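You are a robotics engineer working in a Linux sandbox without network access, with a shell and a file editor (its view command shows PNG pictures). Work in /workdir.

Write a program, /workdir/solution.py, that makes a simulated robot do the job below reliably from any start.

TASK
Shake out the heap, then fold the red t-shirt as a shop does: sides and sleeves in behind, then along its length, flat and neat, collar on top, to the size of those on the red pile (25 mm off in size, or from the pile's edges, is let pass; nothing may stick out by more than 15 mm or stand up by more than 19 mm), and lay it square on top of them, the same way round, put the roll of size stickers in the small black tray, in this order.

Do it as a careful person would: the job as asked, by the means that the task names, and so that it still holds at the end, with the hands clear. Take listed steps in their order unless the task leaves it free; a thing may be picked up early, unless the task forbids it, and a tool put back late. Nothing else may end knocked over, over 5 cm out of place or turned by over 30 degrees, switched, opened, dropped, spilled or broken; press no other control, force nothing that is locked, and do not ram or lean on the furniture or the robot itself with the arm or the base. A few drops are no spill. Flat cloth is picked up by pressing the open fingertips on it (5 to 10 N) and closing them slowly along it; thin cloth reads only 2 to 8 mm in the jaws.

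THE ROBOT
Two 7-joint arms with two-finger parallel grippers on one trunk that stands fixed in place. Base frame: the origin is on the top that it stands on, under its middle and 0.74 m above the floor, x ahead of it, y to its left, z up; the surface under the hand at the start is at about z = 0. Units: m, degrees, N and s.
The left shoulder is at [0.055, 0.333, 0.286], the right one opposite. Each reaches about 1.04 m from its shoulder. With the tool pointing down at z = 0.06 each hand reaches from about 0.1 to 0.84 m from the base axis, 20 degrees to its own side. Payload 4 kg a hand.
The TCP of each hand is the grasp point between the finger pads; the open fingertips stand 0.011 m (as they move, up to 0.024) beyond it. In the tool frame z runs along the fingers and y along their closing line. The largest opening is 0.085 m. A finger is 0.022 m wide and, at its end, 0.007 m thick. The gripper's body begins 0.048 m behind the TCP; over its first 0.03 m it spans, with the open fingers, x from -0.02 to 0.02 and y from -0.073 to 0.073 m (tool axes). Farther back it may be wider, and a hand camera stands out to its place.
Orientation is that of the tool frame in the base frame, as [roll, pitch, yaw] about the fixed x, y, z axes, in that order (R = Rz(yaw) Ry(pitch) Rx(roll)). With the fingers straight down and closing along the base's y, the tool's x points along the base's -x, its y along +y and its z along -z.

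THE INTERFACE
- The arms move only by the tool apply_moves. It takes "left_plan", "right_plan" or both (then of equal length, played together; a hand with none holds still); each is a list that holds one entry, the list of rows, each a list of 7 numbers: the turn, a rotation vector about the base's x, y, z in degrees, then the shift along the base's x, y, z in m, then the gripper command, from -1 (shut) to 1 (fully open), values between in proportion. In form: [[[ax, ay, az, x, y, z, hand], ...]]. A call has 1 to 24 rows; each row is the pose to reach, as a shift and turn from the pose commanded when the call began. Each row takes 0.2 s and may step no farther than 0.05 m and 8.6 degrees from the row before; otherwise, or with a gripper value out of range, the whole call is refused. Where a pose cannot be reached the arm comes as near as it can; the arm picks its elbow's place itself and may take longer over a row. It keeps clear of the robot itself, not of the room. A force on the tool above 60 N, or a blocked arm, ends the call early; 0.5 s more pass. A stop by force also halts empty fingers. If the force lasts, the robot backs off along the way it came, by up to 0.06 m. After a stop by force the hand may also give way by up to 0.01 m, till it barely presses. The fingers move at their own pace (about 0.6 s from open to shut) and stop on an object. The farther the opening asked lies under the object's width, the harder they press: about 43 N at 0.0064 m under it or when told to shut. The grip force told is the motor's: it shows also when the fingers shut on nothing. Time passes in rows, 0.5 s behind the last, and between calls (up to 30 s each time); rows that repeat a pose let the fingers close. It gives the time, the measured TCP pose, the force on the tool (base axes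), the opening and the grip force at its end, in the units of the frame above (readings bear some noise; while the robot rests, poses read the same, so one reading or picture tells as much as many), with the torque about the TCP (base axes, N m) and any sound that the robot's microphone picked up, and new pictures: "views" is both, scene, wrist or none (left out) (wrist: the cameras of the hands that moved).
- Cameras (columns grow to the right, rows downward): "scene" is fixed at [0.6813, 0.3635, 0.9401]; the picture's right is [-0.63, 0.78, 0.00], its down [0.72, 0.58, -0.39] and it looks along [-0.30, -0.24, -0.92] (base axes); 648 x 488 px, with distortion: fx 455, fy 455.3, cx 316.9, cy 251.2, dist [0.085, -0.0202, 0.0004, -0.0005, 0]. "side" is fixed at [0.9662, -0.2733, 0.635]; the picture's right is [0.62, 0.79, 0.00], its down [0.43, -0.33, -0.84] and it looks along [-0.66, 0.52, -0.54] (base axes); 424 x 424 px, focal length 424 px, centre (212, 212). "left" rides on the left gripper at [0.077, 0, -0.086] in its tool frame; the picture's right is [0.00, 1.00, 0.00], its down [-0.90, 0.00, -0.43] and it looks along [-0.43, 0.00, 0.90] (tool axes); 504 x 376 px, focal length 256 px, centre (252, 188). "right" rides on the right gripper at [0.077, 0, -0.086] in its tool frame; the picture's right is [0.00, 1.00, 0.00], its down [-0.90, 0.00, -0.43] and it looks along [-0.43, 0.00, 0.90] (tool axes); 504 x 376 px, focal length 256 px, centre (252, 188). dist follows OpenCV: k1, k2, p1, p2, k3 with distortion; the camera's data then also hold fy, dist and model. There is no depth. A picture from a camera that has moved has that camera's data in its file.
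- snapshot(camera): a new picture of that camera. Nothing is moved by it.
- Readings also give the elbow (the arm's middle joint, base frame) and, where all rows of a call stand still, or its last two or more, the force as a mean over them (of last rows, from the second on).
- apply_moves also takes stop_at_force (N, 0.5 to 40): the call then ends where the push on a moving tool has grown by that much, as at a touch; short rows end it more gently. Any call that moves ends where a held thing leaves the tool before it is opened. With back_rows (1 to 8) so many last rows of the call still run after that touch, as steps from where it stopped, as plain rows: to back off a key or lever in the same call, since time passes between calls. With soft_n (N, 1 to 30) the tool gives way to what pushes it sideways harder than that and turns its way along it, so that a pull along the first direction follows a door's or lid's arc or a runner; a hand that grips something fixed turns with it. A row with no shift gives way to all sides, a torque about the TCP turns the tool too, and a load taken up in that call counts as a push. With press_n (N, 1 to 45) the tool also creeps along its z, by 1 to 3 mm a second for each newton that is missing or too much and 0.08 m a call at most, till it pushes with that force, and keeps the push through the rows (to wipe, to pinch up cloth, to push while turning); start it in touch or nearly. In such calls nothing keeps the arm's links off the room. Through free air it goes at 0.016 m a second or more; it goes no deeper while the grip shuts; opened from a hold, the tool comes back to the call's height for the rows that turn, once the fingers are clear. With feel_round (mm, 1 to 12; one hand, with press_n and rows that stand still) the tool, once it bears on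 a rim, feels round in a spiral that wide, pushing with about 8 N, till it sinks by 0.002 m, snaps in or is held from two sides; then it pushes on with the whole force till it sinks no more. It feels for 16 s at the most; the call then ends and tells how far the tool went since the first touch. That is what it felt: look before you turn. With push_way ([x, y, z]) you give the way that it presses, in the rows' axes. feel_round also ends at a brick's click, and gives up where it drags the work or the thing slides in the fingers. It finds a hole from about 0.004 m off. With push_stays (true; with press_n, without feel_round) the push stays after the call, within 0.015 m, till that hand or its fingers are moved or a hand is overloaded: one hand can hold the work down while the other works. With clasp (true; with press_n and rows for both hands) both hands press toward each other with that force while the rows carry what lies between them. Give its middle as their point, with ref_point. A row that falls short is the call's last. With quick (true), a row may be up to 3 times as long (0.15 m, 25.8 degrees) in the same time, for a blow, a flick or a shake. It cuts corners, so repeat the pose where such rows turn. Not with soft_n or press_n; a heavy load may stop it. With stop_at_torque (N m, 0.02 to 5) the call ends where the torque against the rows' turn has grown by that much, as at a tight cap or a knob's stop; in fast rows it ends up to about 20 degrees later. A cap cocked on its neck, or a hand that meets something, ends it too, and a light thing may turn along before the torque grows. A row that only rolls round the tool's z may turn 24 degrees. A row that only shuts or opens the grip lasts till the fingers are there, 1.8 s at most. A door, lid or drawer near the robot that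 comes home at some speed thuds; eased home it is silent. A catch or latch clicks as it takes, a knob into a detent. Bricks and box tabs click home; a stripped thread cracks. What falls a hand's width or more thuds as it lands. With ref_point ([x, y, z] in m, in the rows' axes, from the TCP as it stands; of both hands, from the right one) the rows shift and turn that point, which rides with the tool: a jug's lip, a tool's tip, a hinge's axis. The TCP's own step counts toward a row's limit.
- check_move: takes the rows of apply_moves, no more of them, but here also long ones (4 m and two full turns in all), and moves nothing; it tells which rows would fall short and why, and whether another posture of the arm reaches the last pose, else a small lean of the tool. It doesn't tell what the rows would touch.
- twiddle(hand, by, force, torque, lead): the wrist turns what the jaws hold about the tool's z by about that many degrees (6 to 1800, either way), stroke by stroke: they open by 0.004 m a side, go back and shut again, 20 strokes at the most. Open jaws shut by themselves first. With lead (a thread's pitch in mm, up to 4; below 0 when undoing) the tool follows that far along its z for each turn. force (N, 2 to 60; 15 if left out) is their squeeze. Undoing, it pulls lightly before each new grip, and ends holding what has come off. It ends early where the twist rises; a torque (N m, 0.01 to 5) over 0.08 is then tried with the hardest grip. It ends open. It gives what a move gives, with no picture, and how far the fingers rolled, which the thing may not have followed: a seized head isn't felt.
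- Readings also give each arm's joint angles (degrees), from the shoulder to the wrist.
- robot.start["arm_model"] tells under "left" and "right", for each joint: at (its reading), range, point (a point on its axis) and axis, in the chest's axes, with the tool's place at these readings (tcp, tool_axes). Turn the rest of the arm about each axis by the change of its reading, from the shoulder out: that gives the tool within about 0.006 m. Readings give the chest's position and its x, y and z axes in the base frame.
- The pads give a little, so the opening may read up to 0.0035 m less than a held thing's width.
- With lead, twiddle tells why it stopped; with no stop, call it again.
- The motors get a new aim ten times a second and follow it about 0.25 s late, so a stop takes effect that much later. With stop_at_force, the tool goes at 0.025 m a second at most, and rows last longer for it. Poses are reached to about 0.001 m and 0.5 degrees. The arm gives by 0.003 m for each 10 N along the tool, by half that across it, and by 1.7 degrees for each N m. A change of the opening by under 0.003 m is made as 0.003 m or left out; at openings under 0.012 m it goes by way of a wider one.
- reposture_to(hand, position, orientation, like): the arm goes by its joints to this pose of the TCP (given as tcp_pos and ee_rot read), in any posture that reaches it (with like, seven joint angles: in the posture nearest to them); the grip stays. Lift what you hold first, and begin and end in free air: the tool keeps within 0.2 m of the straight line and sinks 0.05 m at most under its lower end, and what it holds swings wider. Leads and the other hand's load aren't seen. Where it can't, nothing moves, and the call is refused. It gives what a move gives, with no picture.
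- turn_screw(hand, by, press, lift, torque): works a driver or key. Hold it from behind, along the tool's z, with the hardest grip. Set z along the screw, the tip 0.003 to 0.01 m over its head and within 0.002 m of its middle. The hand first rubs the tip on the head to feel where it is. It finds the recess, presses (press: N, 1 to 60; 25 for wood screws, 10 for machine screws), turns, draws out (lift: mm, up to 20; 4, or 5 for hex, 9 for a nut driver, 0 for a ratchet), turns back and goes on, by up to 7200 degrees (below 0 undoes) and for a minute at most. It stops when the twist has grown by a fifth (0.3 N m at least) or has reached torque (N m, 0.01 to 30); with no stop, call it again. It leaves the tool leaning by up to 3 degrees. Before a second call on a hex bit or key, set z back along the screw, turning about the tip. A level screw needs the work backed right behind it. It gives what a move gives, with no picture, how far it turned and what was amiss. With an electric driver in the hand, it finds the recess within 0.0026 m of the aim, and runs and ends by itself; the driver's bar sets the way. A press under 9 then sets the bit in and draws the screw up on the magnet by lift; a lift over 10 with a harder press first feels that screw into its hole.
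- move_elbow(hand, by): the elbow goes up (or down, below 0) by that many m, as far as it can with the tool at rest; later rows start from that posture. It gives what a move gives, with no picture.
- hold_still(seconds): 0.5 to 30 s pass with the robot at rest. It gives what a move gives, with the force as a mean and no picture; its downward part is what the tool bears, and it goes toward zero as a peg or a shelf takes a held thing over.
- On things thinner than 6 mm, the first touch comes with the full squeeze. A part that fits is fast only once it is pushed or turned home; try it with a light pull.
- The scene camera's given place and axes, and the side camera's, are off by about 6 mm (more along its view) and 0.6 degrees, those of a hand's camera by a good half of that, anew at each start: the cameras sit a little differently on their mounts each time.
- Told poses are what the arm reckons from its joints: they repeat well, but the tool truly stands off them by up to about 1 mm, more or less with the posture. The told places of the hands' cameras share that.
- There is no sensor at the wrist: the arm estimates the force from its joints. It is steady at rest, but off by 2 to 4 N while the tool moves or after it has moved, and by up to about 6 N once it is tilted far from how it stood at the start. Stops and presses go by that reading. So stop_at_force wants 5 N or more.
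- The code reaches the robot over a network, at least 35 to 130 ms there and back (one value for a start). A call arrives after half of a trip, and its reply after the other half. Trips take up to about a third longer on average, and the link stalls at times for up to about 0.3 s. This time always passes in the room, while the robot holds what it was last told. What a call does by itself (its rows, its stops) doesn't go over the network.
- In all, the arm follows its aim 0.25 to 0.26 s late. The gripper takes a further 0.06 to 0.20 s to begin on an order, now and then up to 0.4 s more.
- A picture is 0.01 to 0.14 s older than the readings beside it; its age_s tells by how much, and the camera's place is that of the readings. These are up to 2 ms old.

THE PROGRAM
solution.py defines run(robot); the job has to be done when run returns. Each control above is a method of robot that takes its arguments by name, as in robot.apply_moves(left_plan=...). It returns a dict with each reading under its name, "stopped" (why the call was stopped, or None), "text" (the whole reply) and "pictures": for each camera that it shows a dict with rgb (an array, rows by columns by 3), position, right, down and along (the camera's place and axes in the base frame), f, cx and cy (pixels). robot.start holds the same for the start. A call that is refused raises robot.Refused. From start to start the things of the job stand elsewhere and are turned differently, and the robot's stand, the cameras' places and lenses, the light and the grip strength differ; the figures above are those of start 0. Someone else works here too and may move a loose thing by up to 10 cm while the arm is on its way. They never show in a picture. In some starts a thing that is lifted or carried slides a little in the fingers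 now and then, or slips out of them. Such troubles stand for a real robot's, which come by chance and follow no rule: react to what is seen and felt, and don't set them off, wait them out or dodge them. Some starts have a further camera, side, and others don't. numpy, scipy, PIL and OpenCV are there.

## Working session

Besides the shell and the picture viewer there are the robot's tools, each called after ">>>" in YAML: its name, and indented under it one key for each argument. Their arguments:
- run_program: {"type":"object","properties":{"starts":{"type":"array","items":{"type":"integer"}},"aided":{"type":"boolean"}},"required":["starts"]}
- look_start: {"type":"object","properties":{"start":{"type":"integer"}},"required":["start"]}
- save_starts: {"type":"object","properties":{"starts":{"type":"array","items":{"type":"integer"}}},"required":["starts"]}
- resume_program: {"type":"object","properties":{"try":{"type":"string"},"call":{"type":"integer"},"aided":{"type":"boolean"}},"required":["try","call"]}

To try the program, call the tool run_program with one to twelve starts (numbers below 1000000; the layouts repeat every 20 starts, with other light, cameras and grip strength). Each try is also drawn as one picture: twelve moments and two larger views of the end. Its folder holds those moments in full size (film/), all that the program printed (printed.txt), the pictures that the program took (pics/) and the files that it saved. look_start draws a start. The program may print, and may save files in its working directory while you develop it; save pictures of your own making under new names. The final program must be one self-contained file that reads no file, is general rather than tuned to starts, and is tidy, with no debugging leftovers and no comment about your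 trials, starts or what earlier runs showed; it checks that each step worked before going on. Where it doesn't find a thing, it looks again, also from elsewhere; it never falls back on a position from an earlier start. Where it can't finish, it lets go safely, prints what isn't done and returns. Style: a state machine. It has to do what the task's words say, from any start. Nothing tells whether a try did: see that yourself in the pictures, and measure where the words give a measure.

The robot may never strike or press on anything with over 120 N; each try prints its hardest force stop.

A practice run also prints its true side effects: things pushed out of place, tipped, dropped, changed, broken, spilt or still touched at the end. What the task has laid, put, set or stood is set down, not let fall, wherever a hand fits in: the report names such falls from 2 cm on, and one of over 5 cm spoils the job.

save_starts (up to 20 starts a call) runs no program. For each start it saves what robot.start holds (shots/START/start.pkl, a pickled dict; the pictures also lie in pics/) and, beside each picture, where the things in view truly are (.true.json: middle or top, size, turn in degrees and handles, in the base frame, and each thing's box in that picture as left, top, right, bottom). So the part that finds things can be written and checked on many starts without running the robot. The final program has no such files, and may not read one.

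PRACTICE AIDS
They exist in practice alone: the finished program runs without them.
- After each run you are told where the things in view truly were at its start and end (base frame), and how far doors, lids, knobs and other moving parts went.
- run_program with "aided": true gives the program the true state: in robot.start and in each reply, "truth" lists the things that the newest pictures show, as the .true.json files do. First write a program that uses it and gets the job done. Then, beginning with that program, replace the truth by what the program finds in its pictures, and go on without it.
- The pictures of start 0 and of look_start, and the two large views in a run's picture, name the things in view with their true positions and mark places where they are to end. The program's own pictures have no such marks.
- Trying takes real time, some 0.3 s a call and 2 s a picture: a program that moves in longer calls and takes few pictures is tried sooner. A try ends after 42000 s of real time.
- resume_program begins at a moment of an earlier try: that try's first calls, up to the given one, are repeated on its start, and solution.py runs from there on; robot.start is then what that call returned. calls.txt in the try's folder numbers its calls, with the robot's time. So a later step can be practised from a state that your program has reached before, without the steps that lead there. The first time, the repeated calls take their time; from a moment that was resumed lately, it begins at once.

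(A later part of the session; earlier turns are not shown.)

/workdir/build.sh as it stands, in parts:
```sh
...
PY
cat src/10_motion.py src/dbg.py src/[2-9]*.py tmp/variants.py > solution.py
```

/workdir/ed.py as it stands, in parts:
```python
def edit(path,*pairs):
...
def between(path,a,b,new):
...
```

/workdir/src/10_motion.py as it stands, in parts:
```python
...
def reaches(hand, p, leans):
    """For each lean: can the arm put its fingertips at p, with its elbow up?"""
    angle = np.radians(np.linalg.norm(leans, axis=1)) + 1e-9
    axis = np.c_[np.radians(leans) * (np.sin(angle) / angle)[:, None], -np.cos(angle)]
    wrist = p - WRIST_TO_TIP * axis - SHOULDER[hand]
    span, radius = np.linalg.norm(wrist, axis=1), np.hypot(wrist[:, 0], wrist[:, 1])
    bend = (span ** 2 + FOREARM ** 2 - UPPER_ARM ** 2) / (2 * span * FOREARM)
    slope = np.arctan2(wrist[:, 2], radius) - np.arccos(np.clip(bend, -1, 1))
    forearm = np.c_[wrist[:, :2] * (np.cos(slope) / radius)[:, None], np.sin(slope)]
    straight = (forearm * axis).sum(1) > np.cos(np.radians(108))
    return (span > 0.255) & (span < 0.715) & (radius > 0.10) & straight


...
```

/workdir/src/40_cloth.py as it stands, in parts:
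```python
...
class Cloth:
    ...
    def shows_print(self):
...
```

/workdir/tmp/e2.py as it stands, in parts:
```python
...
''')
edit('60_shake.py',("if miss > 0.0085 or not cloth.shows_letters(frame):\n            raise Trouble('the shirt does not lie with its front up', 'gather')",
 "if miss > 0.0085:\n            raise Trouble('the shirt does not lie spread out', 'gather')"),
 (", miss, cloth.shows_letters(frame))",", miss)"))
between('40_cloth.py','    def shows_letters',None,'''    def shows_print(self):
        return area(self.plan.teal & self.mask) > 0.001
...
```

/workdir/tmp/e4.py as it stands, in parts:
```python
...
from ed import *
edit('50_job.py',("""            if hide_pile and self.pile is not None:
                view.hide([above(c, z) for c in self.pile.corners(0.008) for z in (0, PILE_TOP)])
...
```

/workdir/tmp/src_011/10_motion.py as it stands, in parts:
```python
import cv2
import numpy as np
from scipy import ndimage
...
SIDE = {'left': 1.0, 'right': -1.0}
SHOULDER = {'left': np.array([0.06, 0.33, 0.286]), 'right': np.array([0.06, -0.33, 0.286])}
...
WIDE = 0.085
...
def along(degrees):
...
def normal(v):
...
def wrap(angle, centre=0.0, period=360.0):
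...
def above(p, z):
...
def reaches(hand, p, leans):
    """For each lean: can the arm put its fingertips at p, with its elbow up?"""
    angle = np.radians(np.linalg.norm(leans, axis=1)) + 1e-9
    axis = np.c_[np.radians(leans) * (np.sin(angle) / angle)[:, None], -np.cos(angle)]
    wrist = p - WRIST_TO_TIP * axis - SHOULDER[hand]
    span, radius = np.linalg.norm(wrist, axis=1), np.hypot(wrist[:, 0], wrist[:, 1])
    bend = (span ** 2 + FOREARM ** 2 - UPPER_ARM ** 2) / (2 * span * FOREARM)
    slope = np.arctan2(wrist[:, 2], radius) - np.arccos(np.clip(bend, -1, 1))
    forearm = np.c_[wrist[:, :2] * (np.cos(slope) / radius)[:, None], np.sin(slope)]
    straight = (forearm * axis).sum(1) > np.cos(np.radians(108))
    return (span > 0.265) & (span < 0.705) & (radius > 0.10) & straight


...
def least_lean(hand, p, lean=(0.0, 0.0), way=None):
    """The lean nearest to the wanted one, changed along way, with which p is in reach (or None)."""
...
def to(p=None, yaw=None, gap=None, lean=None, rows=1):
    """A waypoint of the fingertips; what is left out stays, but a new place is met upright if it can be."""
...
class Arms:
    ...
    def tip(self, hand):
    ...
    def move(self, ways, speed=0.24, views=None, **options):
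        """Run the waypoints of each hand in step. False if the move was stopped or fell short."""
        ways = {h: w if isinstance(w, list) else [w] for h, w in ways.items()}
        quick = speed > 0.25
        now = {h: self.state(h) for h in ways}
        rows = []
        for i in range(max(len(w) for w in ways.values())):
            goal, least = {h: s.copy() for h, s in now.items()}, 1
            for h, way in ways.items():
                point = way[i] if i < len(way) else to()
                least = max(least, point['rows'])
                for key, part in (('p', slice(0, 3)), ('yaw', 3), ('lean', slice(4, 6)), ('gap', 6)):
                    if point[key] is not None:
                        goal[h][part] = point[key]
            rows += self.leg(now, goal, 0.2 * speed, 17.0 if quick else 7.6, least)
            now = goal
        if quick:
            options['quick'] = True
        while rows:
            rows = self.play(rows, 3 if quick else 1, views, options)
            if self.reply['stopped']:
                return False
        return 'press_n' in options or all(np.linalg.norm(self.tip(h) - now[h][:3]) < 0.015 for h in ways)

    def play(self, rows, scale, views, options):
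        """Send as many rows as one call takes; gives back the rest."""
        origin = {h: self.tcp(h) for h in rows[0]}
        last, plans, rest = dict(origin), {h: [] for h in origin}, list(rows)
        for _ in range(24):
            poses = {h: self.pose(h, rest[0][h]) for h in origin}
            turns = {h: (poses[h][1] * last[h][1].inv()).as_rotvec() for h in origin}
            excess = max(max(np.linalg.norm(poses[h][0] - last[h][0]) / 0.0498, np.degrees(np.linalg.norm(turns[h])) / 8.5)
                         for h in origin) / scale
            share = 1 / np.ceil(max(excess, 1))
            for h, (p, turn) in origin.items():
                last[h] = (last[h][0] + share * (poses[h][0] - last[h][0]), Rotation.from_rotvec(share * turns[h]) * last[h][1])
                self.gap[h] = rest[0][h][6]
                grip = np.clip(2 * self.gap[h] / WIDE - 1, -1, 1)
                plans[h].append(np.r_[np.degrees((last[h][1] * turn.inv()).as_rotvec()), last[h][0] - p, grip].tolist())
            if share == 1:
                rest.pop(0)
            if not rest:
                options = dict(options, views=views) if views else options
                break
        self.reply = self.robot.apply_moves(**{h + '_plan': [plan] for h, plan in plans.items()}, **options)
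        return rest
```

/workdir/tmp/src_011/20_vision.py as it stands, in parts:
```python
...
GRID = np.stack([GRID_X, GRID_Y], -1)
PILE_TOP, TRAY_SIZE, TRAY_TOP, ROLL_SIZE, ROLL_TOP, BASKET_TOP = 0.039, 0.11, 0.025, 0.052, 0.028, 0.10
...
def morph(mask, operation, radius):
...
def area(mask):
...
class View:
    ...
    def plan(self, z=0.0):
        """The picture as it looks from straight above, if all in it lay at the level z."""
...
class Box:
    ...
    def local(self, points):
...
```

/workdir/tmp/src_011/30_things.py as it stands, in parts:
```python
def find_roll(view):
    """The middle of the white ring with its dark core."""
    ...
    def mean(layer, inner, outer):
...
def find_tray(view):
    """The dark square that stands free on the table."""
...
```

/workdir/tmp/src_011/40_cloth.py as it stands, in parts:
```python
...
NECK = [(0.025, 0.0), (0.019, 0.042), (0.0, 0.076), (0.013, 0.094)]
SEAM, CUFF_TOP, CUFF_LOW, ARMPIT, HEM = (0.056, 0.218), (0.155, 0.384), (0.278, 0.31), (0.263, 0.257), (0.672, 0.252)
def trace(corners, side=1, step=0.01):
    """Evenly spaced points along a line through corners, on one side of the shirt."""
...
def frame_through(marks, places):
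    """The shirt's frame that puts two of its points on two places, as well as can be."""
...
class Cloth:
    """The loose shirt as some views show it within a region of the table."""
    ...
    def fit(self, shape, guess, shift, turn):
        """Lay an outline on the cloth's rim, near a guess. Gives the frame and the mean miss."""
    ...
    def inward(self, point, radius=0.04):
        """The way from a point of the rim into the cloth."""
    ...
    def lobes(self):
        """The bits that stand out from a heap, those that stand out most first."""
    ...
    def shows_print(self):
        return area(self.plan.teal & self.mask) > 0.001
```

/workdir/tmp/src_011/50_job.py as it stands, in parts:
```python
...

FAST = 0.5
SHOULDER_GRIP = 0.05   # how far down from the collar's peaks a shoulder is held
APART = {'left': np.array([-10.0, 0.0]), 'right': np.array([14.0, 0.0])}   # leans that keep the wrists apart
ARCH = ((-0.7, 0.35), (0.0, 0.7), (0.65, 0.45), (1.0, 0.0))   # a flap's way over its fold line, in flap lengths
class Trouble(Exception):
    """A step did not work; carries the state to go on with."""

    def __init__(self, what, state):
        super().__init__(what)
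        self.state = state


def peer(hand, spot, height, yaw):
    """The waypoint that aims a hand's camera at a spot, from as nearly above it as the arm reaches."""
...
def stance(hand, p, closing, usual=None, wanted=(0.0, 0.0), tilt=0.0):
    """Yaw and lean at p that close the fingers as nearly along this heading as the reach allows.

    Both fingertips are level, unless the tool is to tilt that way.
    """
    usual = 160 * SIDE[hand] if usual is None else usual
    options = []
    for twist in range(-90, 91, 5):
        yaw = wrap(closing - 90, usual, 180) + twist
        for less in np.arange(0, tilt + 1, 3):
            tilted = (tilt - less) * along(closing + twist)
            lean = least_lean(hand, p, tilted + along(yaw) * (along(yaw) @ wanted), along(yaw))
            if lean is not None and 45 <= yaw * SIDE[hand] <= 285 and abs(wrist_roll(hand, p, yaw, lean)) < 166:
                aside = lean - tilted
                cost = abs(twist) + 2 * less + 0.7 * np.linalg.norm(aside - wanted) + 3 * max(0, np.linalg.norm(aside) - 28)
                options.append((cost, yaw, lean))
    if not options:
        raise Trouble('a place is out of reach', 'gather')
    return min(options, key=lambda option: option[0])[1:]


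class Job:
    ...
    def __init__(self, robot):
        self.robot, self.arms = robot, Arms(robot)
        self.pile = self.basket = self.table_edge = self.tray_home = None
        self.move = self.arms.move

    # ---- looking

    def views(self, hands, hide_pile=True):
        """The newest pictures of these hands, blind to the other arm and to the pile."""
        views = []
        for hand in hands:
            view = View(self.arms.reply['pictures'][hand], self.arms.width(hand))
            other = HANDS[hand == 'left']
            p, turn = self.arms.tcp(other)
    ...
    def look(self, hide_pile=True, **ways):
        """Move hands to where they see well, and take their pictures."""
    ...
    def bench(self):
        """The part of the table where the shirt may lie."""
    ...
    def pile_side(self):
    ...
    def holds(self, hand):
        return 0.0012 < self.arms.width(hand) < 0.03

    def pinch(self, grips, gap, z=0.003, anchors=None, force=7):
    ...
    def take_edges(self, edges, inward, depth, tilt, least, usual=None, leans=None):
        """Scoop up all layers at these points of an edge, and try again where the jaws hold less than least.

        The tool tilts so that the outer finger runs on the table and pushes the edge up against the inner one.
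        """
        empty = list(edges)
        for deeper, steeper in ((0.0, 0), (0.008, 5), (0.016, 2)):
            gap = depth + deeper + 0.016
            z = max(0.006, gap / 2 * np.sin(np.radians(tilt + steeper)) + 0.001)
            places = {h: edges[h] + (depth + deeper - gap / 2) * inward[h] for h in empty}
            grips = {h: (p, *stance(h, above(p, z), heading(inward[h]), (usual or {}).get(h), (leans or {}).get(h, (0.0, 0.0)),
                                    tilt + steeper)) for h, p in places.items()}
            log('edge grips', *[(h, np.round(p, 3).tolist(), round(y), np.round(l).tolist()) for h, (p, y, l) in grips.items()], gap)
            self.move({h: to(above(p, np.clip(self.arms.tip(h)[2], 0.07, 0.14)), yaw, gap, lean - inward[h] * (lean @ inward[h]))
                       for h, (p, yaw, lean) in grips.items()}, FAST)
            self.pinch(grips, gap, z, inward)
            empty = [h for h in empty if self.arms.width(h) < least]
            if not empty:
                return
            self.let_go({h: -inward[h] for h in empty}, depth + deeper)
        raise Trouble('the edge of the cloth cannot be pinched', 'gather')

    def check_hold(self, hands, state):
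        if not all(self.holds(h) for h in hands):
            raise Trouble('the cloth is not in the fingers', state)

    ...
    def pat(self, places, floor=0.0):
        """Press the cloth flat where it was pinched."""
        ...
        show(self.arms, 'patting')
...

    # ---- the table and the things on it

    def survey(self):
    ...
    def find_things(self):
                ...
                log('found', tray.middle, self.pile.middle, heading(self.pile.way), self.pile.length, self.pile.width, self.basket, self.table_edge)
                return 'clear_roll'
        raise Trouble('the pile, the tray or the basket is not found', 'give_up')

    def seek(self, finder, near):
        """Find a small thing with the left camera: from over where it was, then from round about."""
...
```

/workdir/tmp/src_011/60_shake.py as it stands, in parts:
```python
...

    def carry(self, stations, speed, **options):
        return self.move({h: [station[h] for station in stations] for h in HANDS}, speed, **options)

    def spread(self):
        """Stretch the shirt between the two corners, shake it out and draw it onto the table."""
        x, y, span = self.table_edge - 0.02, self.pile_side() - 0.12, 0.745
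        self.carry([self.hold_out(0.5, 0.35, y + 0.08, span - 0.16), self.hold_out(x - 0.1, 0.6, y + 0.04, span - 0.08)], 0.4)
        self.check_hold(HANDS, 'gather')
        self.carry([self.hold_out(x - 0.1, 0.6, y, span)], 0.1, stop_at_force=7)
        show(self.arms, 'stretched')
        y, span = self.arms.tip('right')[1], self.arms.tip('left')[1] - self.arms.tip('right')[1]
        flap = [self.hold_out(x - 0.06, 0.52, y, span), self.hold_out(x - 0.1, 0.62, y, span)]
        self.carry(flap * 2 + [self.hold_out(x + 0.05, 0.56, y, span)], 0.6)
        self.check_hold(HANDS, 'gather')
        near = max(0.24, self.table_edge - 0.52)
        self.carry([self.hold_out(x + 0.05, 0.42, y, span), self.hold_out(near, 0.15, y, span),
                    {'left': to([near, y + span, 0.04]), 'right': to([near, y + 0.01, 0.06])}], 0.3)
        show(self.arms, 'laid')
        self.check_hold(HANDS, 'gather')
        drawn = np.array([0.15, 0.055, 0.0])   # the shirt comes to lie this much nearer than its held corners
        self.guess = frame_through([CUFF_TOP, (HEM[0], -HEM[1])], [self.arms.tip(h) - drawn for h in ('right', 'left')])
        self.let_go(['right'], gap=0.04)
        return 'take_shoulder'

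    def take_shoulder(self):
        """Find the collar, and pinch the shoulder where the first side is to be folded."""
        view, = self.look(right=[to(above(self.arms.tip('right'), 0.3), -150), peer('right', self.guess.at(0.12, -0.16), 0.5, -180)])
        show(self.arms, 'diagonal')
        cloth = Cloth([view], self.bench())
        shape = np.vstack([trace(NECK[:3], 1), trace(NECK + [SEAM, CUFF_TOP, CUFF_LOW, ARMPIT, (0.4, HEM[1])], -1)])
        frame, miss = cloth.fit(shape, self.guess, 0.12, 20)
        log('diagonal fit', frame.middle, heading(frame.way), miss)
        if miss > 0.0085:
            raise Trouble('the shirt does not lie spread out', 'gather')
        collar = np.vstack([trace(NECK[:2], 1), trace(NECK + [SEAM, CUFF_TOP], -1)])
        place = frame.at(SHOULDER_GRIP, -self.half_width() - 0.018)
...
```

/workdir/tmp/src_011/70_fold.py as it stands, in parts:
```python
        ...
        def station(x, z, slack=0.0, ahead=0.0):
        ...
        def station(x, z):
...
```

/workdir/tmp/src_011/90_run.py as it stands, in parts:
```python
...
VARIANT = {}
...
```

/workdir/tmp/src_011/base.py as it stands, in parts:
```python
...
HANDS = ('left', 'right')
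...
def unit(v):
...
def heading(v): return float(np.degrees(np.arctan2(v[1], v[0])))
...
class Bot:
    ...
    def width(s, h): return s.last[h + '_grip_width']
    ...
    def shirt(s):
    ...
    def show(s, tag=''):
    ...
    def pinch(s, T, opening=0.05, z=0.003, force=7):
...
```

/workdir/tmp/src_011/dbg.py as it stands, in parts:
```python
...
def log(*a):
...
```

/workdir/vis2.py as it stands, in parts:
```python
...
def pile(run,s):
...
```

View /workdir/tmp/a.png

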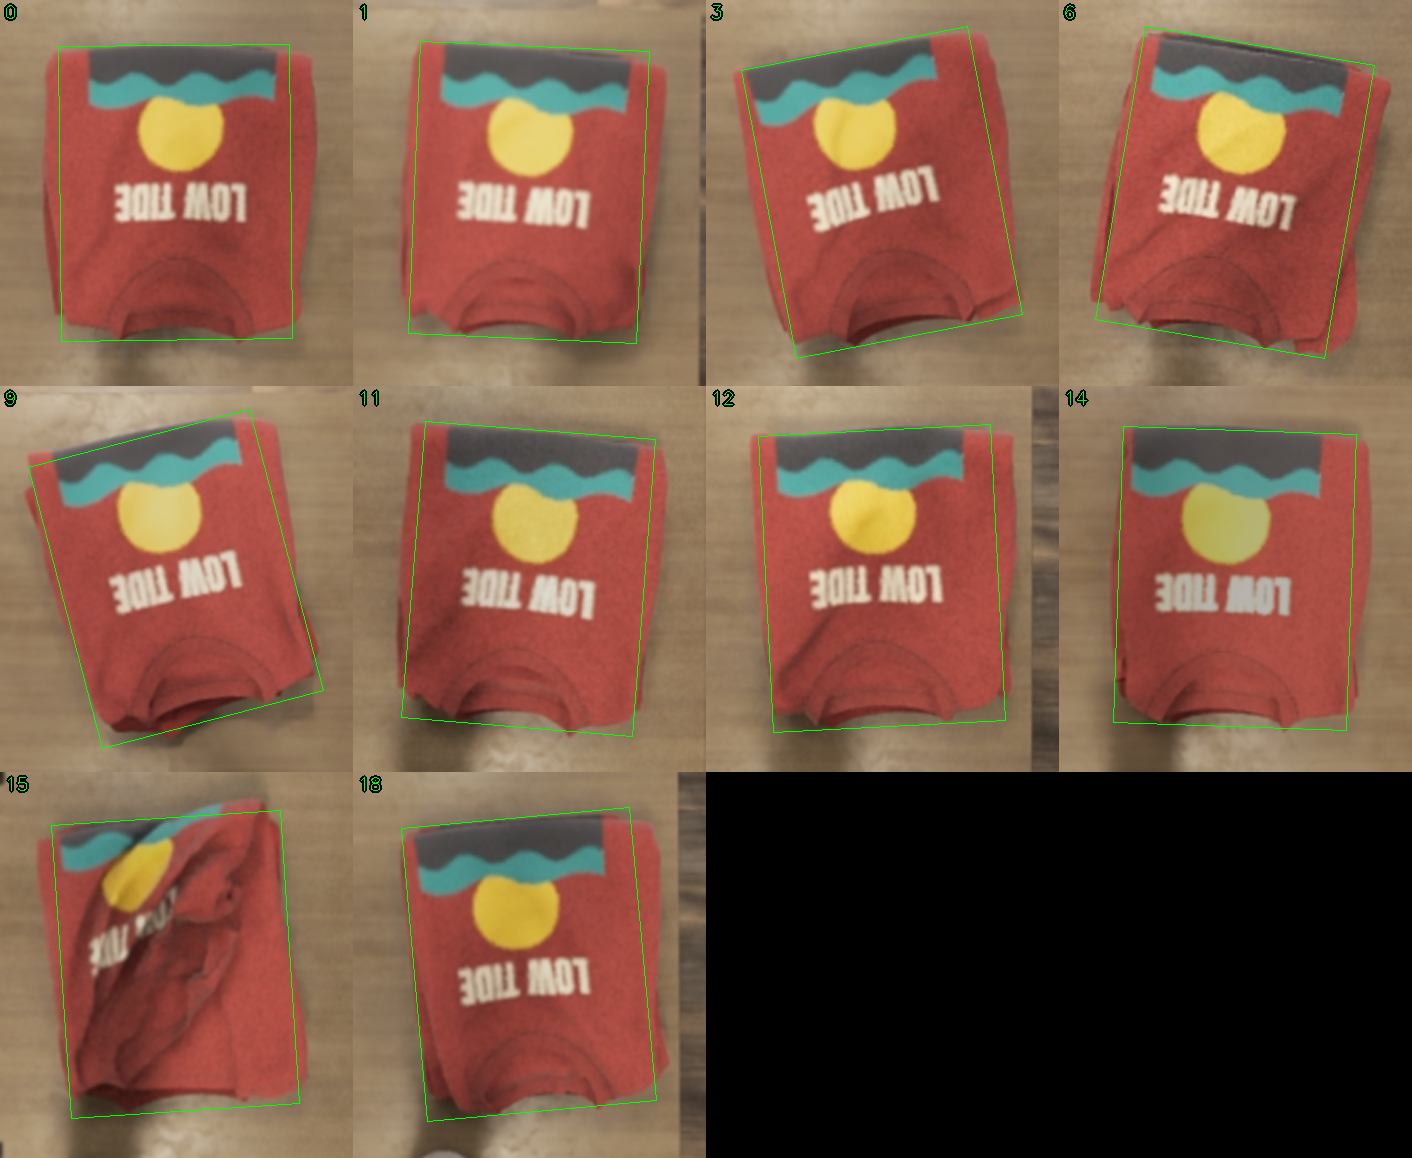

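```bash
cd /workdir && cp -r src tmp/src_011b && mkdir -p tmp/old && mv src/base.py src/e?.py tmp/old/ 2>/dev/null; cat ed.py; python3 - <<'E'
from ed import *
edit('10_motion.py',("(span > 0.265) & (span < 0.705)","(span > 0.255) & (span < 0.715)"))
edit('40_cloth.py',("""        return area(self.plan.teal & self.mask) > 0.001""",
"""        inked = morph(self.plan.teal | self.plan.yellow, cv2.MORPH_OPEN, 0.005)
        return area(inked & morph(self.mask, cv2.MORPH_ERODE, 0.01)) > 0.0015"""))
edit('50_job.py',
('''    """A step did not work; carries the state to go on with."""

    def __init__(self, what, state):''','''    """A step did not work. It names the state to go on with, unless the same one is to be tried again."""

    def __init__(self, what, state=None):'''),
("raise Trouble('a place is out of reach', 'gather')","raise Trouble('a place is out of reach')"),
("0.7 * np.linalg.norm(aside - wanted)","0.9 * np.linalg.norm(aside - wanted)"),
("""        self.pile = self.basket = self.table_edge = self.tray_home = None
        self.move = self.arms.move
""","""        self.move = self.arms.move
        self.pile = self.basket = self.table_edge = self.tray_home = None
        self.frame = None           # where the flat shirt lies: the middle of its collar and the way to its hem
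        self.packet = None          # where the folded shirt lies
        self.corner = None          # where a corner lies that the shirt is to be lifted by
        self.hem = None             # where the hem is to be drawn back to
        self.shoulder_yaw = None
        self.setbacks = Counter()
        self.undone = dict(JOBS)
"""),
("""        return 0.0012 < self.arms.width(hand) < 0.03
""","""        return self.arms.gap[hand] == 0 and 0.0012 < self.arms.width(hand) < 0.03
"""),
("""        raise Trouble('the edge of the cloth cannot be pinched', 'gather')
""","""        self.let_go({h: -inward[h] for h in edges if h not in empty})
        raise Trouble('the edge of the cloth cannot be pinched')
"""),
("""        if not rest:
                options""","""XX""") if 0 else ("FAST = 0.5\n","""FAST = 0.5
JOBS = {'shirt': 'the shirt does not lie folded on the pile', 'roll': 'the roll of stickers is not in the tray'}
"""))
between('50_job.py',"    def check_hold(self","    # ---- the table and the things on it",'''    def carry(self, stations, speed, **options):
        """Move the cloth with both hands. False if it has slipped or the move was stopped."""
        self.move({h: [station[h] for station in stations] for h in HANDS}, speed, **options)
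        stopped = self.arms.reply['stopped'] and 'stop_at_force' not in options
        return not stopped and all(self.holds(h) for h in HANDS)

    def carry_on(self, stations, speed):
        if not self.carry(stations, speed):
            raise Trouble('the cloth has slipped from the fingers', 'start_over')

    def lift(self, stations, speed, keeper=None, state=None):
        """Take the cloth up. If it slips, lay it back where it was and let go, with all hands but the keeper."""
        homes = {h: self.arms.state(h) for h in HANDS}
        if self.carry(stations, speed):
            return
        if keeper and not self.holds(keeper):
            raise Trouble('the cloth has slipped from the fingers', 'start_over')
        self.move({h: [to(s[:3] + [0, 0, up], s[3], lean=s[4:6]) for up in (0.05, 0.008)] for h, s in homes.items() if self.holds(h)})
        self.let_go([h for h in HANDS if h != keeper])
        raise Trouble('the cloth has slipped from the fingers', state)

    def let_go(self, hands, gap=0.025, rise=0.07):
        """Open the fingers a little and lift them off. Given a way for each hand, only the finger on that side moves."""
        ways = {}
        for hand in hands:
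            state = self.arms.state(hand)
            way = above(hands[hand], 0) if isinstance(hands, dict) else np.zeros(3)
            ways[hand] = [to(state[:3] + share * gap * way + [0, 0, up], gap=gap, lean=state[4:6], rows=2)
                          for share, up in ((0.5, 0.0), (0.5, 0.0), (0.65, 0.02), (0.65, rise))]
        self.move(ways)

    def lifted(self, hand, z=0.2):
        return to(above(self.arms.tip(hand), max(z, self.arms.tip(hand)[2])))

''')
edit('10_motion.py',("""        ways = {h: w if isinstance(w, list) else [w] for h, w in ways.items()}
        quick""","""        if not ways:
            return True
        ways = {h: w if isinstance(w, list) else [w] for h, w in ways.items()}
        quick"""),("import cv2\n","from collections import Counter\n\nimport cv2\n"))
edit('50_job.py',("raise Trouble('the pile, the tray or the basket is not found', 'give_up')","raise Trouble('the pile, the tray or the basket is not found')"))
E
grep -n "def pat" src/*.py
```

```text
def edit(path,*pairs):
    path='/workdir/src/'+path; s=open(path).read()
    for a,b in pairs:
        assert s.count(a)==1,(path,s.count(a),a)
        s=s.replace(a,b)
    open(path,'w').write(s)
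def between(path,a,b,new):
    path='/workdir/src/'+path; s=open(path).read(); i=s.index(a); j=s.index(b,i) if b else len(s)
    open(path,'w').write(s[:i]+new+s[j:])
```

```bash
cd /workdir && cat > src/55_small.py <<'E'

    def approach(self, finder, near):
        """Find a small thing and look at it from close by until two looks agree."""
        for _ in range(4):
            found = self.seek(finder, near)
            if found is None:
                break
            last, near = near, getattr(found, 'middle', found)
            if np.linalg.norm(near - last) < 0.04:
                return found
        raise Trouble('the roll or the tray is not found')

    def carry_roll(self, goal, floor=0.0, rim=0.0):
        """Take the roll by its sides and set it down at goal, on a floor behind a rim of these heights."""
        self.roll = self.approach(find_roll, self.roll)
        far = max((self.roll, goal), key=lambda p: np.linalg.norm(p - SHOULDER['left'][:2]))
        yaw, lean = stance('left', above(far, ROLL_GRIP), heading(far - SHOULDER['left'][:2]) + 90, 180)
        slant = 0.009 * np.radians(lean)

        def at(p, z, **more):
            return to(above(p + slant, ROLL_GRIP + z), lean=lean, **more)

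        view, = self.look(left=at(self.roll, 0.075, yaw=yaw, gap=WIDE))
        roll = find_roll(view)
        if roll is None or np.linalg.norm(roll - self.roll) > 0.015:
            raise Trouble('the roll has moved')
        self.move({'left': [at(roll, 0.0), to(gap=ROLL_SIZE - 0.004, rows=4), to(rows=2)]}, 0.15)
        show(self.arms, 'roll')
        log('roll grip', self.arms.reply['left_gripper_force'])
        held = self.arms.reply['left_gripper_force'] > 8
        if held:
            distance = np.linalg.norm(roll - goal)
            way = [at(roll, 0.009), at(goal + 0.13 * unit(roll - goal), 0.009)] if distance > 0.15 else []
            way += [at(goal + min(distance, 0.125) * unit(roll - goal), rim + 0.01), at(goal, rim + 0.01), at(goal, floor + 0.009)]
            held = self.move({'left': way}, 0.2)
            self.roll = self.arms.tip('left')[:2] - slant
        if held:
            self.move({'left': at(goal, floor - 0.0005, rows=2)}, 0.1)
        self.let_go(['left'], gap=ROLL_SIZE + 0.014, rise=0.08)
        if not held:
            raise Trouble('the roll was not carried')

    def carry_tray(self, goal, way=None):
        """Take the tray by its right wall and set it down at goal, passing in front of the basket."""
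        tray = self.approach(find_tray, self.tray)
        self.tray, wall = tray.middle, along(wrap(heading(tray.way), -75, 90))
        turn = 0.0 if way is None else wrap(heading(way) - heading(tray.way), 0, 90)
        reach = TRAY_SIZE / 2 - 0.002
        begin, end = tray.middle + reach * wall, goal + reach * along(heading(wall) + turn)
        yaw = heading(wall) + 270
        leans = [least_lean('left', above(p, 0.01), way=normal(wall)) for p in (begin, end)]
        lean = max([np.zeros(2)] + [v for v in leans if v is not None], key=np.linalg.norm)
        self.move({'left': to(above(begin, 0.11), yaw, 0.034, lean)}, FAST)
        self.move({'left': [to(above(begin, 0.011), lean=lean), to(gap=0.0, rows=3), to(rows=2)]}, 0.15)
        show(self.arms, 'tray')
        held = self.holds('left')
        if held:
            self.tray_home = self.tray_home or tray
            corner = np.array([max(begin[0], end[0]), min(begin[1], end[1])])
            held = self.move({'left': [to(above(begin, 0.018), lean=lean), to(above(corner, 0.018), lean=lean),
                                       to(above(end, 0.018), yaw + turn, lean=lean), to(above(end, 0.011), lean=lean, rows=2)]}, 0.2)
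            self.tray = self.arms.tip('left')[:2] - reach * wall
        self.let_go(['left'])
        if not held:
            raise Trouble('the tray was not carried')

    def clear_roll(self):
        """Set the roll aside, beside the basket, to make room for the shirt."""
        self.carry_roll(np.array([self.table_edge - 0.05, self.basket[1] + 0.04]))
        return 'clear_tray'

    def clear_tray(self):
        self.undone['tray'] = 'the tray is not back in its place'
        self.carry_tray(np.array([self.table_edge - 0.172, self.basket[1] + 0.095]))
        return 'gather'

    def return_tray(self):
        self.carry_tray(self.tray_home.middle, self.tray_home.way)
        self.tray = self.approach(find_tray, self.tray).middle
        log('tray back', self.tray - self.tray_home.middle)
        if np.linalg.norm(self.tray - self.tray_home.middle) > 0.025:
            raise Trouble('the tray does not stand where it stood')
        del self.undone['tray']
        return 'leave' if 'shirt' in self.undone else 'stow_roll'

    def stow_roll(self):
        self.carry_roll(self.tray, 0.004, TRAY_TOP)
        return 'check_roll'

    def check_roll(self):
        self.roll = self.approach(find_roll, self.roll)
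        view, = self.views(['left'])
        tray = find_tray(view) or self.approach(find_tray, self.tray)
        self.tray = tray.middle
        log('roll in tray', tray.local(self.roll))
        if np.abs(tray.local(self.roll)).max() > (TRAY_SIZE - ROLL_SIZE) / 2:
            raise Trouble('the roll is not in the tray', 'stow_roll')
        del self.undone['roll']
        return 'leave'
E
python3 - <<'E'
from ed import *
edit('50_job.py',
("self.pile = self.basket = self.table_edge = self.tray_home = None","self.pile = self.basket = self.table_edge = self.tray_home = None\n        self.roll = self.tray = None   # where they were last seen or left"),
("                return 'clear_roll'","                self.roll, self.tray = np.array([self.table_edge - 0.12, self.basket[1] - 0.17]), tray.middle\n                return 'clear_roll'"),
("SHOULDER_GRIP = 0.05 ","ROLL_GRIP = 0.009       # how high the fingertips stand when they take the roll\nSHOULDER_GRIP = 0.05 "))
E
grep -h 'tray again' runs/011*/log.txt | sort | uniq -c | sort -rn | head -5
```

```text
     22 tray again None
```

```bash
cd /workdir && cat > src/60_shake.py <<'E'

    # ---- from the heap to a spread shirt

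    def middle_y(self):
        return (self.pile_side() + self.basket[1]) / 2

    def overview(self, centre, spread=0.26, skew=0.0, z=0.40):
        """Both cameras look in toward a place from either side of it."""
        return self.look(**{h: [self.lifted(h), to([centre[0] + SIDE[h] * skew, centre[1] + SIDE[h] * spread, z], 270 * SIDE[h], WIDE)]
                            for h in HANDS})

    def stand_aside(self, hand):
        y = self.basket[1] + 0.05 if hand == 'left' else self.pile.middle[1]
        self.move({hand: [self.lifted(hand), to([0.36, y, 0.38], 230 * SIDE[hand], WIDE)]}, FAST)

    def take_tip(self, hand, tip, outward, usual=None):
        """Look at a corner of the cloth from close by, then pinch it."""
        yaw, lean = stance(hand, above(tip, 0.005), heading(outward) + 90, usual)
        view, = self.look(**{hand: to(above(tip, 0.13), yaw, WIDE, lean)})
        cloth = Cloth([view], self.bench(), 0.006)
        again = cloth.tip(outward, tip, 0.06)
        if again is None or np.linalg.norm(again - tip) > 0.045:
            raise Trouble('the cloth has moved')
        log('tip', tip, again, cloth.inward(again), yaw, lean)
        for depth in (0.018, 0.026):
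            self.pinch({hand: (again + depth * cloth.inward(again), yaw, lean)}, 0.05, z=0.008)
            if self.holds(hand):
                return
            self.let_go([hand])
        raise Trouble('the corner of the cloth cannot be pinched')

    def gather(self):
        """Take the corner that was laid ready, or else the bit that stands out most from the heap."""
        cloth = Cloth(self.overview([self.table_edge - 0.3, self.middle_y() - 0.1]), self.bench(), 0.02)
        if area(cloth.mask) < 0.01:
            cloth = Cloth(self.overview([self.table_edge - 0.2, self.middle_y() + 0.05], z=0.46), self.bench(), 0.02)
        if area(cloth.mask) < 0.005:
            raise Trouble('the shirt is not found')
        middle = GRID[cloth.mask].mean(0)
        if area(cloth.mask) < 0.08 and self.corner is None:
            views = self.overview(middle, 0.19, 0.12, 0.35) + self.overview(middle, 0.19, -0.12, 0.35)
            cloth = Cloth(views, self.bench(), 0.008)
        tips = [p for p in cloth.lobes() if reaches('right', above(p, 0.005), np.outer([-15, 0, 25], unit(p - SHOULDER['right'][:2]))).any()]
        log('lobes', [(np.round(t, 3).tolist(), round(float(np.linalg.norm(t - middle)), 3)) for t in tips[:4]], self.corner)
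        if not tips:
            raise Trouble('no corner of the shirt is in reach')
        tip = tips[0] if self.corner is None else min(tips, key=lambda p: np.linalg.norm(p - self.corner))
        tip = tips[min(len(tips) - 1, VARIANT.pop('lobe'))] if 'lobe' in VARIANT else tip
        outward = unit(tip - GRID[cloth.mask].mean(0)) if self.corner is None else -cloth.inward(tip)
        self.corner = None
        self.stand_aside('left')
        self.move({'right': to(above(tip, 0.3), -180)}, FAST)
        self.take_tip('right', tip, outward)
        return 'shake'

    def shake(self):
        """Let the shirt hang from that bit, shake it, draw it off so that its lowest corner trails, and take that."""
        if self.arms.tip('left')[1] < self.basket[1] or self.arms.gap['left'] < WIDE:
            self.stand_aside('left')
        top = np.array([0.47, min(self.middle_y() + 0.08, 0.3), 0.88])
        end = np.array([0.40, top[1] - 0.60, 0.33])
        for way, speed in (([self.lifted('right', 0.25), to(top, -140)], 0.4),
                           ([to(top - [0, 0, 0.08]), to(top)] * 3 + [to(rows=2)], 0.7),
                           ([to(top - [0, 0.02, 0.14]), to(end, -100)], 0.3)):
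            self.move({'right': way}, speed)
            if not self.holds('right'):
                raise Trouble('the cloth has slipped from the fingers', 'start_over')
        outward = unit((top - end)[:2])
        view, = self.look(left=peer('left', top[:2] - 0.02 * outward, 0.5, 180))
        show(self.arms, 'trailing')
        tip = Cloth([view], self.bench(), 0.006).tip(outward)
        if tip is None:
            raise Trouble('no corner trails on the table')
        self.take_tip('left', tip, outward, 110)
        return 'spread'

    def spread(self):
        """Stretch the shirt between the two corners, shake it out and draw it onto the table."""
        x, y, span = self.table_edge - 0.02, self.pile_side() - 0.12, 0.745

        def station(x, z, aside=0.0, slack=0.0):
            return {'left': to([x, y + aside + span - slack, z], 110), 'right': to([x, y + aside, z], -110)}

        def carry(stations, speed, **options):
            if not self.carry(stations, speed, **options):
                raise Trouble('the cloth has slipped from the fingers', 'shake' if self.holds('right') and not self.holds('left') else 'start_over')

        carry([station(0.5, 0.35, 0.08, 0.16), station(x - 0.1, 0.6, 0.04, 0.08)], 0.4, **({'stop_at_force': 12} if False else {}))
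        carry([station(x - 0.1, 0.6)], 0.1, stop_at_force=7)
        show(self.arms, 'stretched')
        y, span = self.arms.tip('right')[1], self.arms.tip('left')[1] - self.arms.tip('right')[1]
        carry([station(x - 0.06, 0.52), station(x - 0.1, 0.62)] * 2 + [station(x + 0.05, 0.56)], 0.6)
        near = max(0.24, self.table_edge - 0.52)
        carry([station(x + 0.05, 0.42), station(near, 0.15), {'left': to([near, y + span, 0.04]), 'right': to([near, y + 0.01, 0.06])}], 0.3)
        show(self.arms, 'laid')
        drawn = np.array([0.15, 0.055, 0.0])   # the shirt comes to lie this much nearer than its held corners
        self.frame = frame_through([CUFF_TOP, (HEM[0], -HEM[1])], [self.arms.tip(h) - drawn for h in ('right', 'left')])
        self.let_go(['right'], gap=0.04)
        return 'take_shoulder'

    def take_shoulder(self):
        """Find the collar, and pinch the shoulder where the first side is to be folded."""
        view, = self.look(right=[to(above(self.arms.tip('right'), 0.3), -150), peer('right', self.frame.at(0.12, -0.16), 0.5, -180)])
        show(self.arms, 'diagonal')
        cloth = Cloth([view], self.bench())
        shape = np.vstack([trace(NECK[:3], 1), trace(NECK + [SEAM, CUFF_TOP, CUFF_LOW, ARMPIT, (0.4, HEM[1])], -1)])
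        frame, miss = cloth.fit(shape, self.frame, 0.12, 20)
        log('diagonal fit', frame.middle, heading(frame.way), miss, cloth.shows_print())
        if miss > 0.0085:
            raise Trouble('the shirt does not lie spread between a cuff and its hem', 'start_over')
        if not cloth.shows_print() or VARIANT.pop('other', 0):
            self.corner = frame.at(CUFF_TOP[0], -CUFF_TOP[1])
            self.let_go(['left'])
            raise Trouble('the shirt was lifted by its other sleeve', 'gather')
        mark = (SHOULDER_GRIP, -self.half_width() - 0.018)
        yaw, lean = stance('right', above(frame.at(*mark), 0.003), heading(frame.way) + 90, -150)
        view, = self.look(right=to(above(frame.at(*mark), 0.16), yaw, WIDE, lean))
        collar = np.vstack([trace(NECK[:2], 1), trace(NECK + [SEAM, CUFF_TOP], -1)])
        frame, miss = Cloth([view], self.bench()).fit(collar, frame, 0.02, 6)
        log('shoulder', frame.at(*mark), miss, yaw, lean)
        if miss > 0.009:
            raise Trouble('the shirt has moved')
        self.pinch({'right': (frame.at(*mark), yaw, lean)}, 0.035)
        if not self.holds('right'):
            self.let_go(['right'])
            raise Trouble('the shoulder cannot be pinched')
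        self.shoulder_yaw = yaw - heading(frame.way) + 90
        return 'turn_over'

    def half_width(self):
        return self.pile.width / 2 - VARIANT.get('narrow', 0.005)

    def start_over(self):
        """Lay the shirt down in a heap, with a corner that is still held drawn out from it."""
        keeper = next((h for h in HANDS if self.holds(h)), None)
        for hand in HANDS:
            if hand != keeper:
                self.let_go([hand], rise=0.03)
                self.stand_aside(hand)
        if keeper:
            top = np.array([self.table_edge - 0.28, min(self.middle_y() + 0.06, 0.3), 0.86])
            self.move({keeper: [self.lifted(keeper, 0.25), to(top, 140 * SIDE[keeper]), to(rows=4)]}, 0.35)
            self.corner = top[:2] - [0.0, 0.2]
            self.move({keeper: [to(above(top, 0.27)), to(above(self.corner, 0.014))]}, 0.3)
            self.let_go([keeper], gap=0.04)
        show(self.arms, 'heaped')
        return 'gather'
E
python3 - <<'E'
from ed import *
edit('60_shake.py',(", **({'stop_at_force': 12} if False else {}))",")"))
E
```

```text
(no output)
```

```bash
cd /workdir && python3 - <<'E'
import re,glob,numpy as np
for f in sorted(glob.glob('runs/011_*/log.txt')):
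    t=open(f).read(); t=t[t.index('== shake'):t.index('== spread')]
    l=[x for x in t.split('\n') if x.startswith('pinched')][0]
    a,b=[np.array(eval(x)) for x in re.findall(r"\('[lr]', (\[.*?\])",l)]
    print(f[9:17],a,b,round(np.linalg.norm(a-b),3))
E
grep -h '^packet\|^   edge\|^result' runs/011_start{0,6,15,18}/log.txt | cut -c1-140
```

```text
start0/l [0.515 0.2   0.002] [ 0.4   -0.4    0.331] 0.694
start1/l [0.366 0.238 0.002] [ 0.4   -0.301  0.33 ] 0.632
start11/ [0.372 0.089 0.002] [ 0.399 -0.448  0.33 ] 0.63
start12/ [0.372 0.115 0.002] [ 0.402 -0.422  0.331] 0.63
start14/ [0.385 0.11  0.002] [ 0.4   -0.467  0.331] 0.664
start15/ [0.489 0.16  0.001] [ 0.399 -0.441  0.331] 0.692
start18/ [0.55  0.166 0.   ] [ 0.401 -0.415  0.331] 0.685
start3/l [0.567 0.186 0.002] [ 0.399 -0.386  0.331] 0.681
start4/l [0.37  0.09  0.003] [ 0.401 -0.472  0.33 ] 0.651
start5/l [0.537 0.297 0.001] [ 0.401 -0.299  0.33 ] 0.694
start6/l [0.316 0.167 0.002] [ 0.399 -0.391  0.331] 0.653
start9/l [0.539 0.272 0.002] [ 0.401 -0.299  0.331] 0.673
packet [0.379, 0.06] -89.968 0.339 0.301 sun [0.069, -0.001] -87.376
   edge 0 -1 [0.157, 0.162, 0.17, 0.159, 0.157, 0.159, 0.167, 0.162, 0.159]
   edge 0 1 [0.167, 0.17, 0.17, 0.172, 0.172, 0.172, 0.172, 0.17, 0.167]
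   edge 1 -1 [0.149, 0.151, 0.154, 0.154, 0.151, 0.151, 0.149, 0.151, 0.152]
   edge 1 1 [0.146, 0.148, 0.151, 0.153, 0.153, 0.151, 0.148, 0.151, 0.15]
result (array([ 1.41171213e-05, -1.88030358e-03]), -1.9011798295859792, np.float64(0.34596000000000027), np.float64(0.3180000000000004))
result (array([ 2.28581518e-06, -2.67275182e-03]), -0.9860227546931166, np.float64(0.34672000000000036), np.float64(0.3190000000000004))
packet [0.399, 0.048] -92.207 0.34 0.288 sun [0.073, 0.011] -89.091
   edge 0 -1 [0.169, 0.163, 0.167, 0.16, 0.159, 0.162, 0.166, 0.159, 0.156]
   edge 0 1 [0.167, 0.168, 0.17, 0.171, 0.173, 0.172, 0.17, 0.169, 0.168]
   edge 1 -1 [0.166, 0.159, 0.153, 0.144, 0.143, 0.142, 0.143, 0.144, 0.145]
   edge 1 1 [0.146, 0.146, 0.143, 0.144, 0.143, 0.147, 0.146, 0.142, 0.144]
result (array([-0.00134168, -0.00268808]), -0.5284303181301251, np.float64(0.3503200000000002), np.float64(0.3100000000000004))
result (array([ 0.00011154, -0.00144646]), -0.562562609716089, np.float64(0.3512400000000002), np.float64(0.3110000000000004))
packet [0.361, 0.059] -84.685 0.337 0.279 sun [0.084, 0.008] -81.338
   edge 0 -1 [0.164, 0.169, 0.166, 0.163, 0.158, 0.16, 0.165, 0.161, 0.153]
   edge 0 1 [0.167, 0.169, 0.169, 0.17, 0.17, 0.17, 0.17, 0.17, 0.165]
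   edge 1 -1 [0.142, 0.145, 0.143, 0.141, 0.139, 0.14, 0.14, 0.139, 0.141]
   edge 1 1 [0.14, 0.141, 0.141, 0.142, 0.139, 0.141, 0.138, 0.137, 0.139]
result (array([0.00110336, 0.00330134]), 4.535700623575406, np.float64(0.3507400000000002), np.float64(0.28800000000000037))
result (array([0.00140585, 0.00350622]), 3.819899683672907, np.float64(0.3485800000000002), np.float64(0.29100000000000037))
packet [0.322, 0.054] -92.424 0.335 0.288 sun [0.065, 0.018] -90.346
   edge 0 -1 [0.152, 0.149, 0.167, 0.161, 0.16, 0.161, 0.17, 0.163, 0.158]
   edge 0 1 [0.158, 0.157, 0.166, 0.167, 0.169, 0.167, 0.169, 0.167, 0.166]
   edge 1 -1 [0.157, 0.151, 0.142, 0.143, 0.144, 0.143, 0.144, 0.145, 0.148]
   edge 1 1 [0.141, 0.143, 0.144, 0.143, 0.145, 0.146, 0.147, 0.144, 0.143]
result (array([-0.00193859, -0.00982105]), -0.08643919413596457, np.float64(0.34716000000000025), np.float64(0.2960000000000004))
result (array([-0.00155281, -0.00962642]), -0.0913008532334123, np.float64(0.3472400000000002), np.float64(0.2980000000000004))
```

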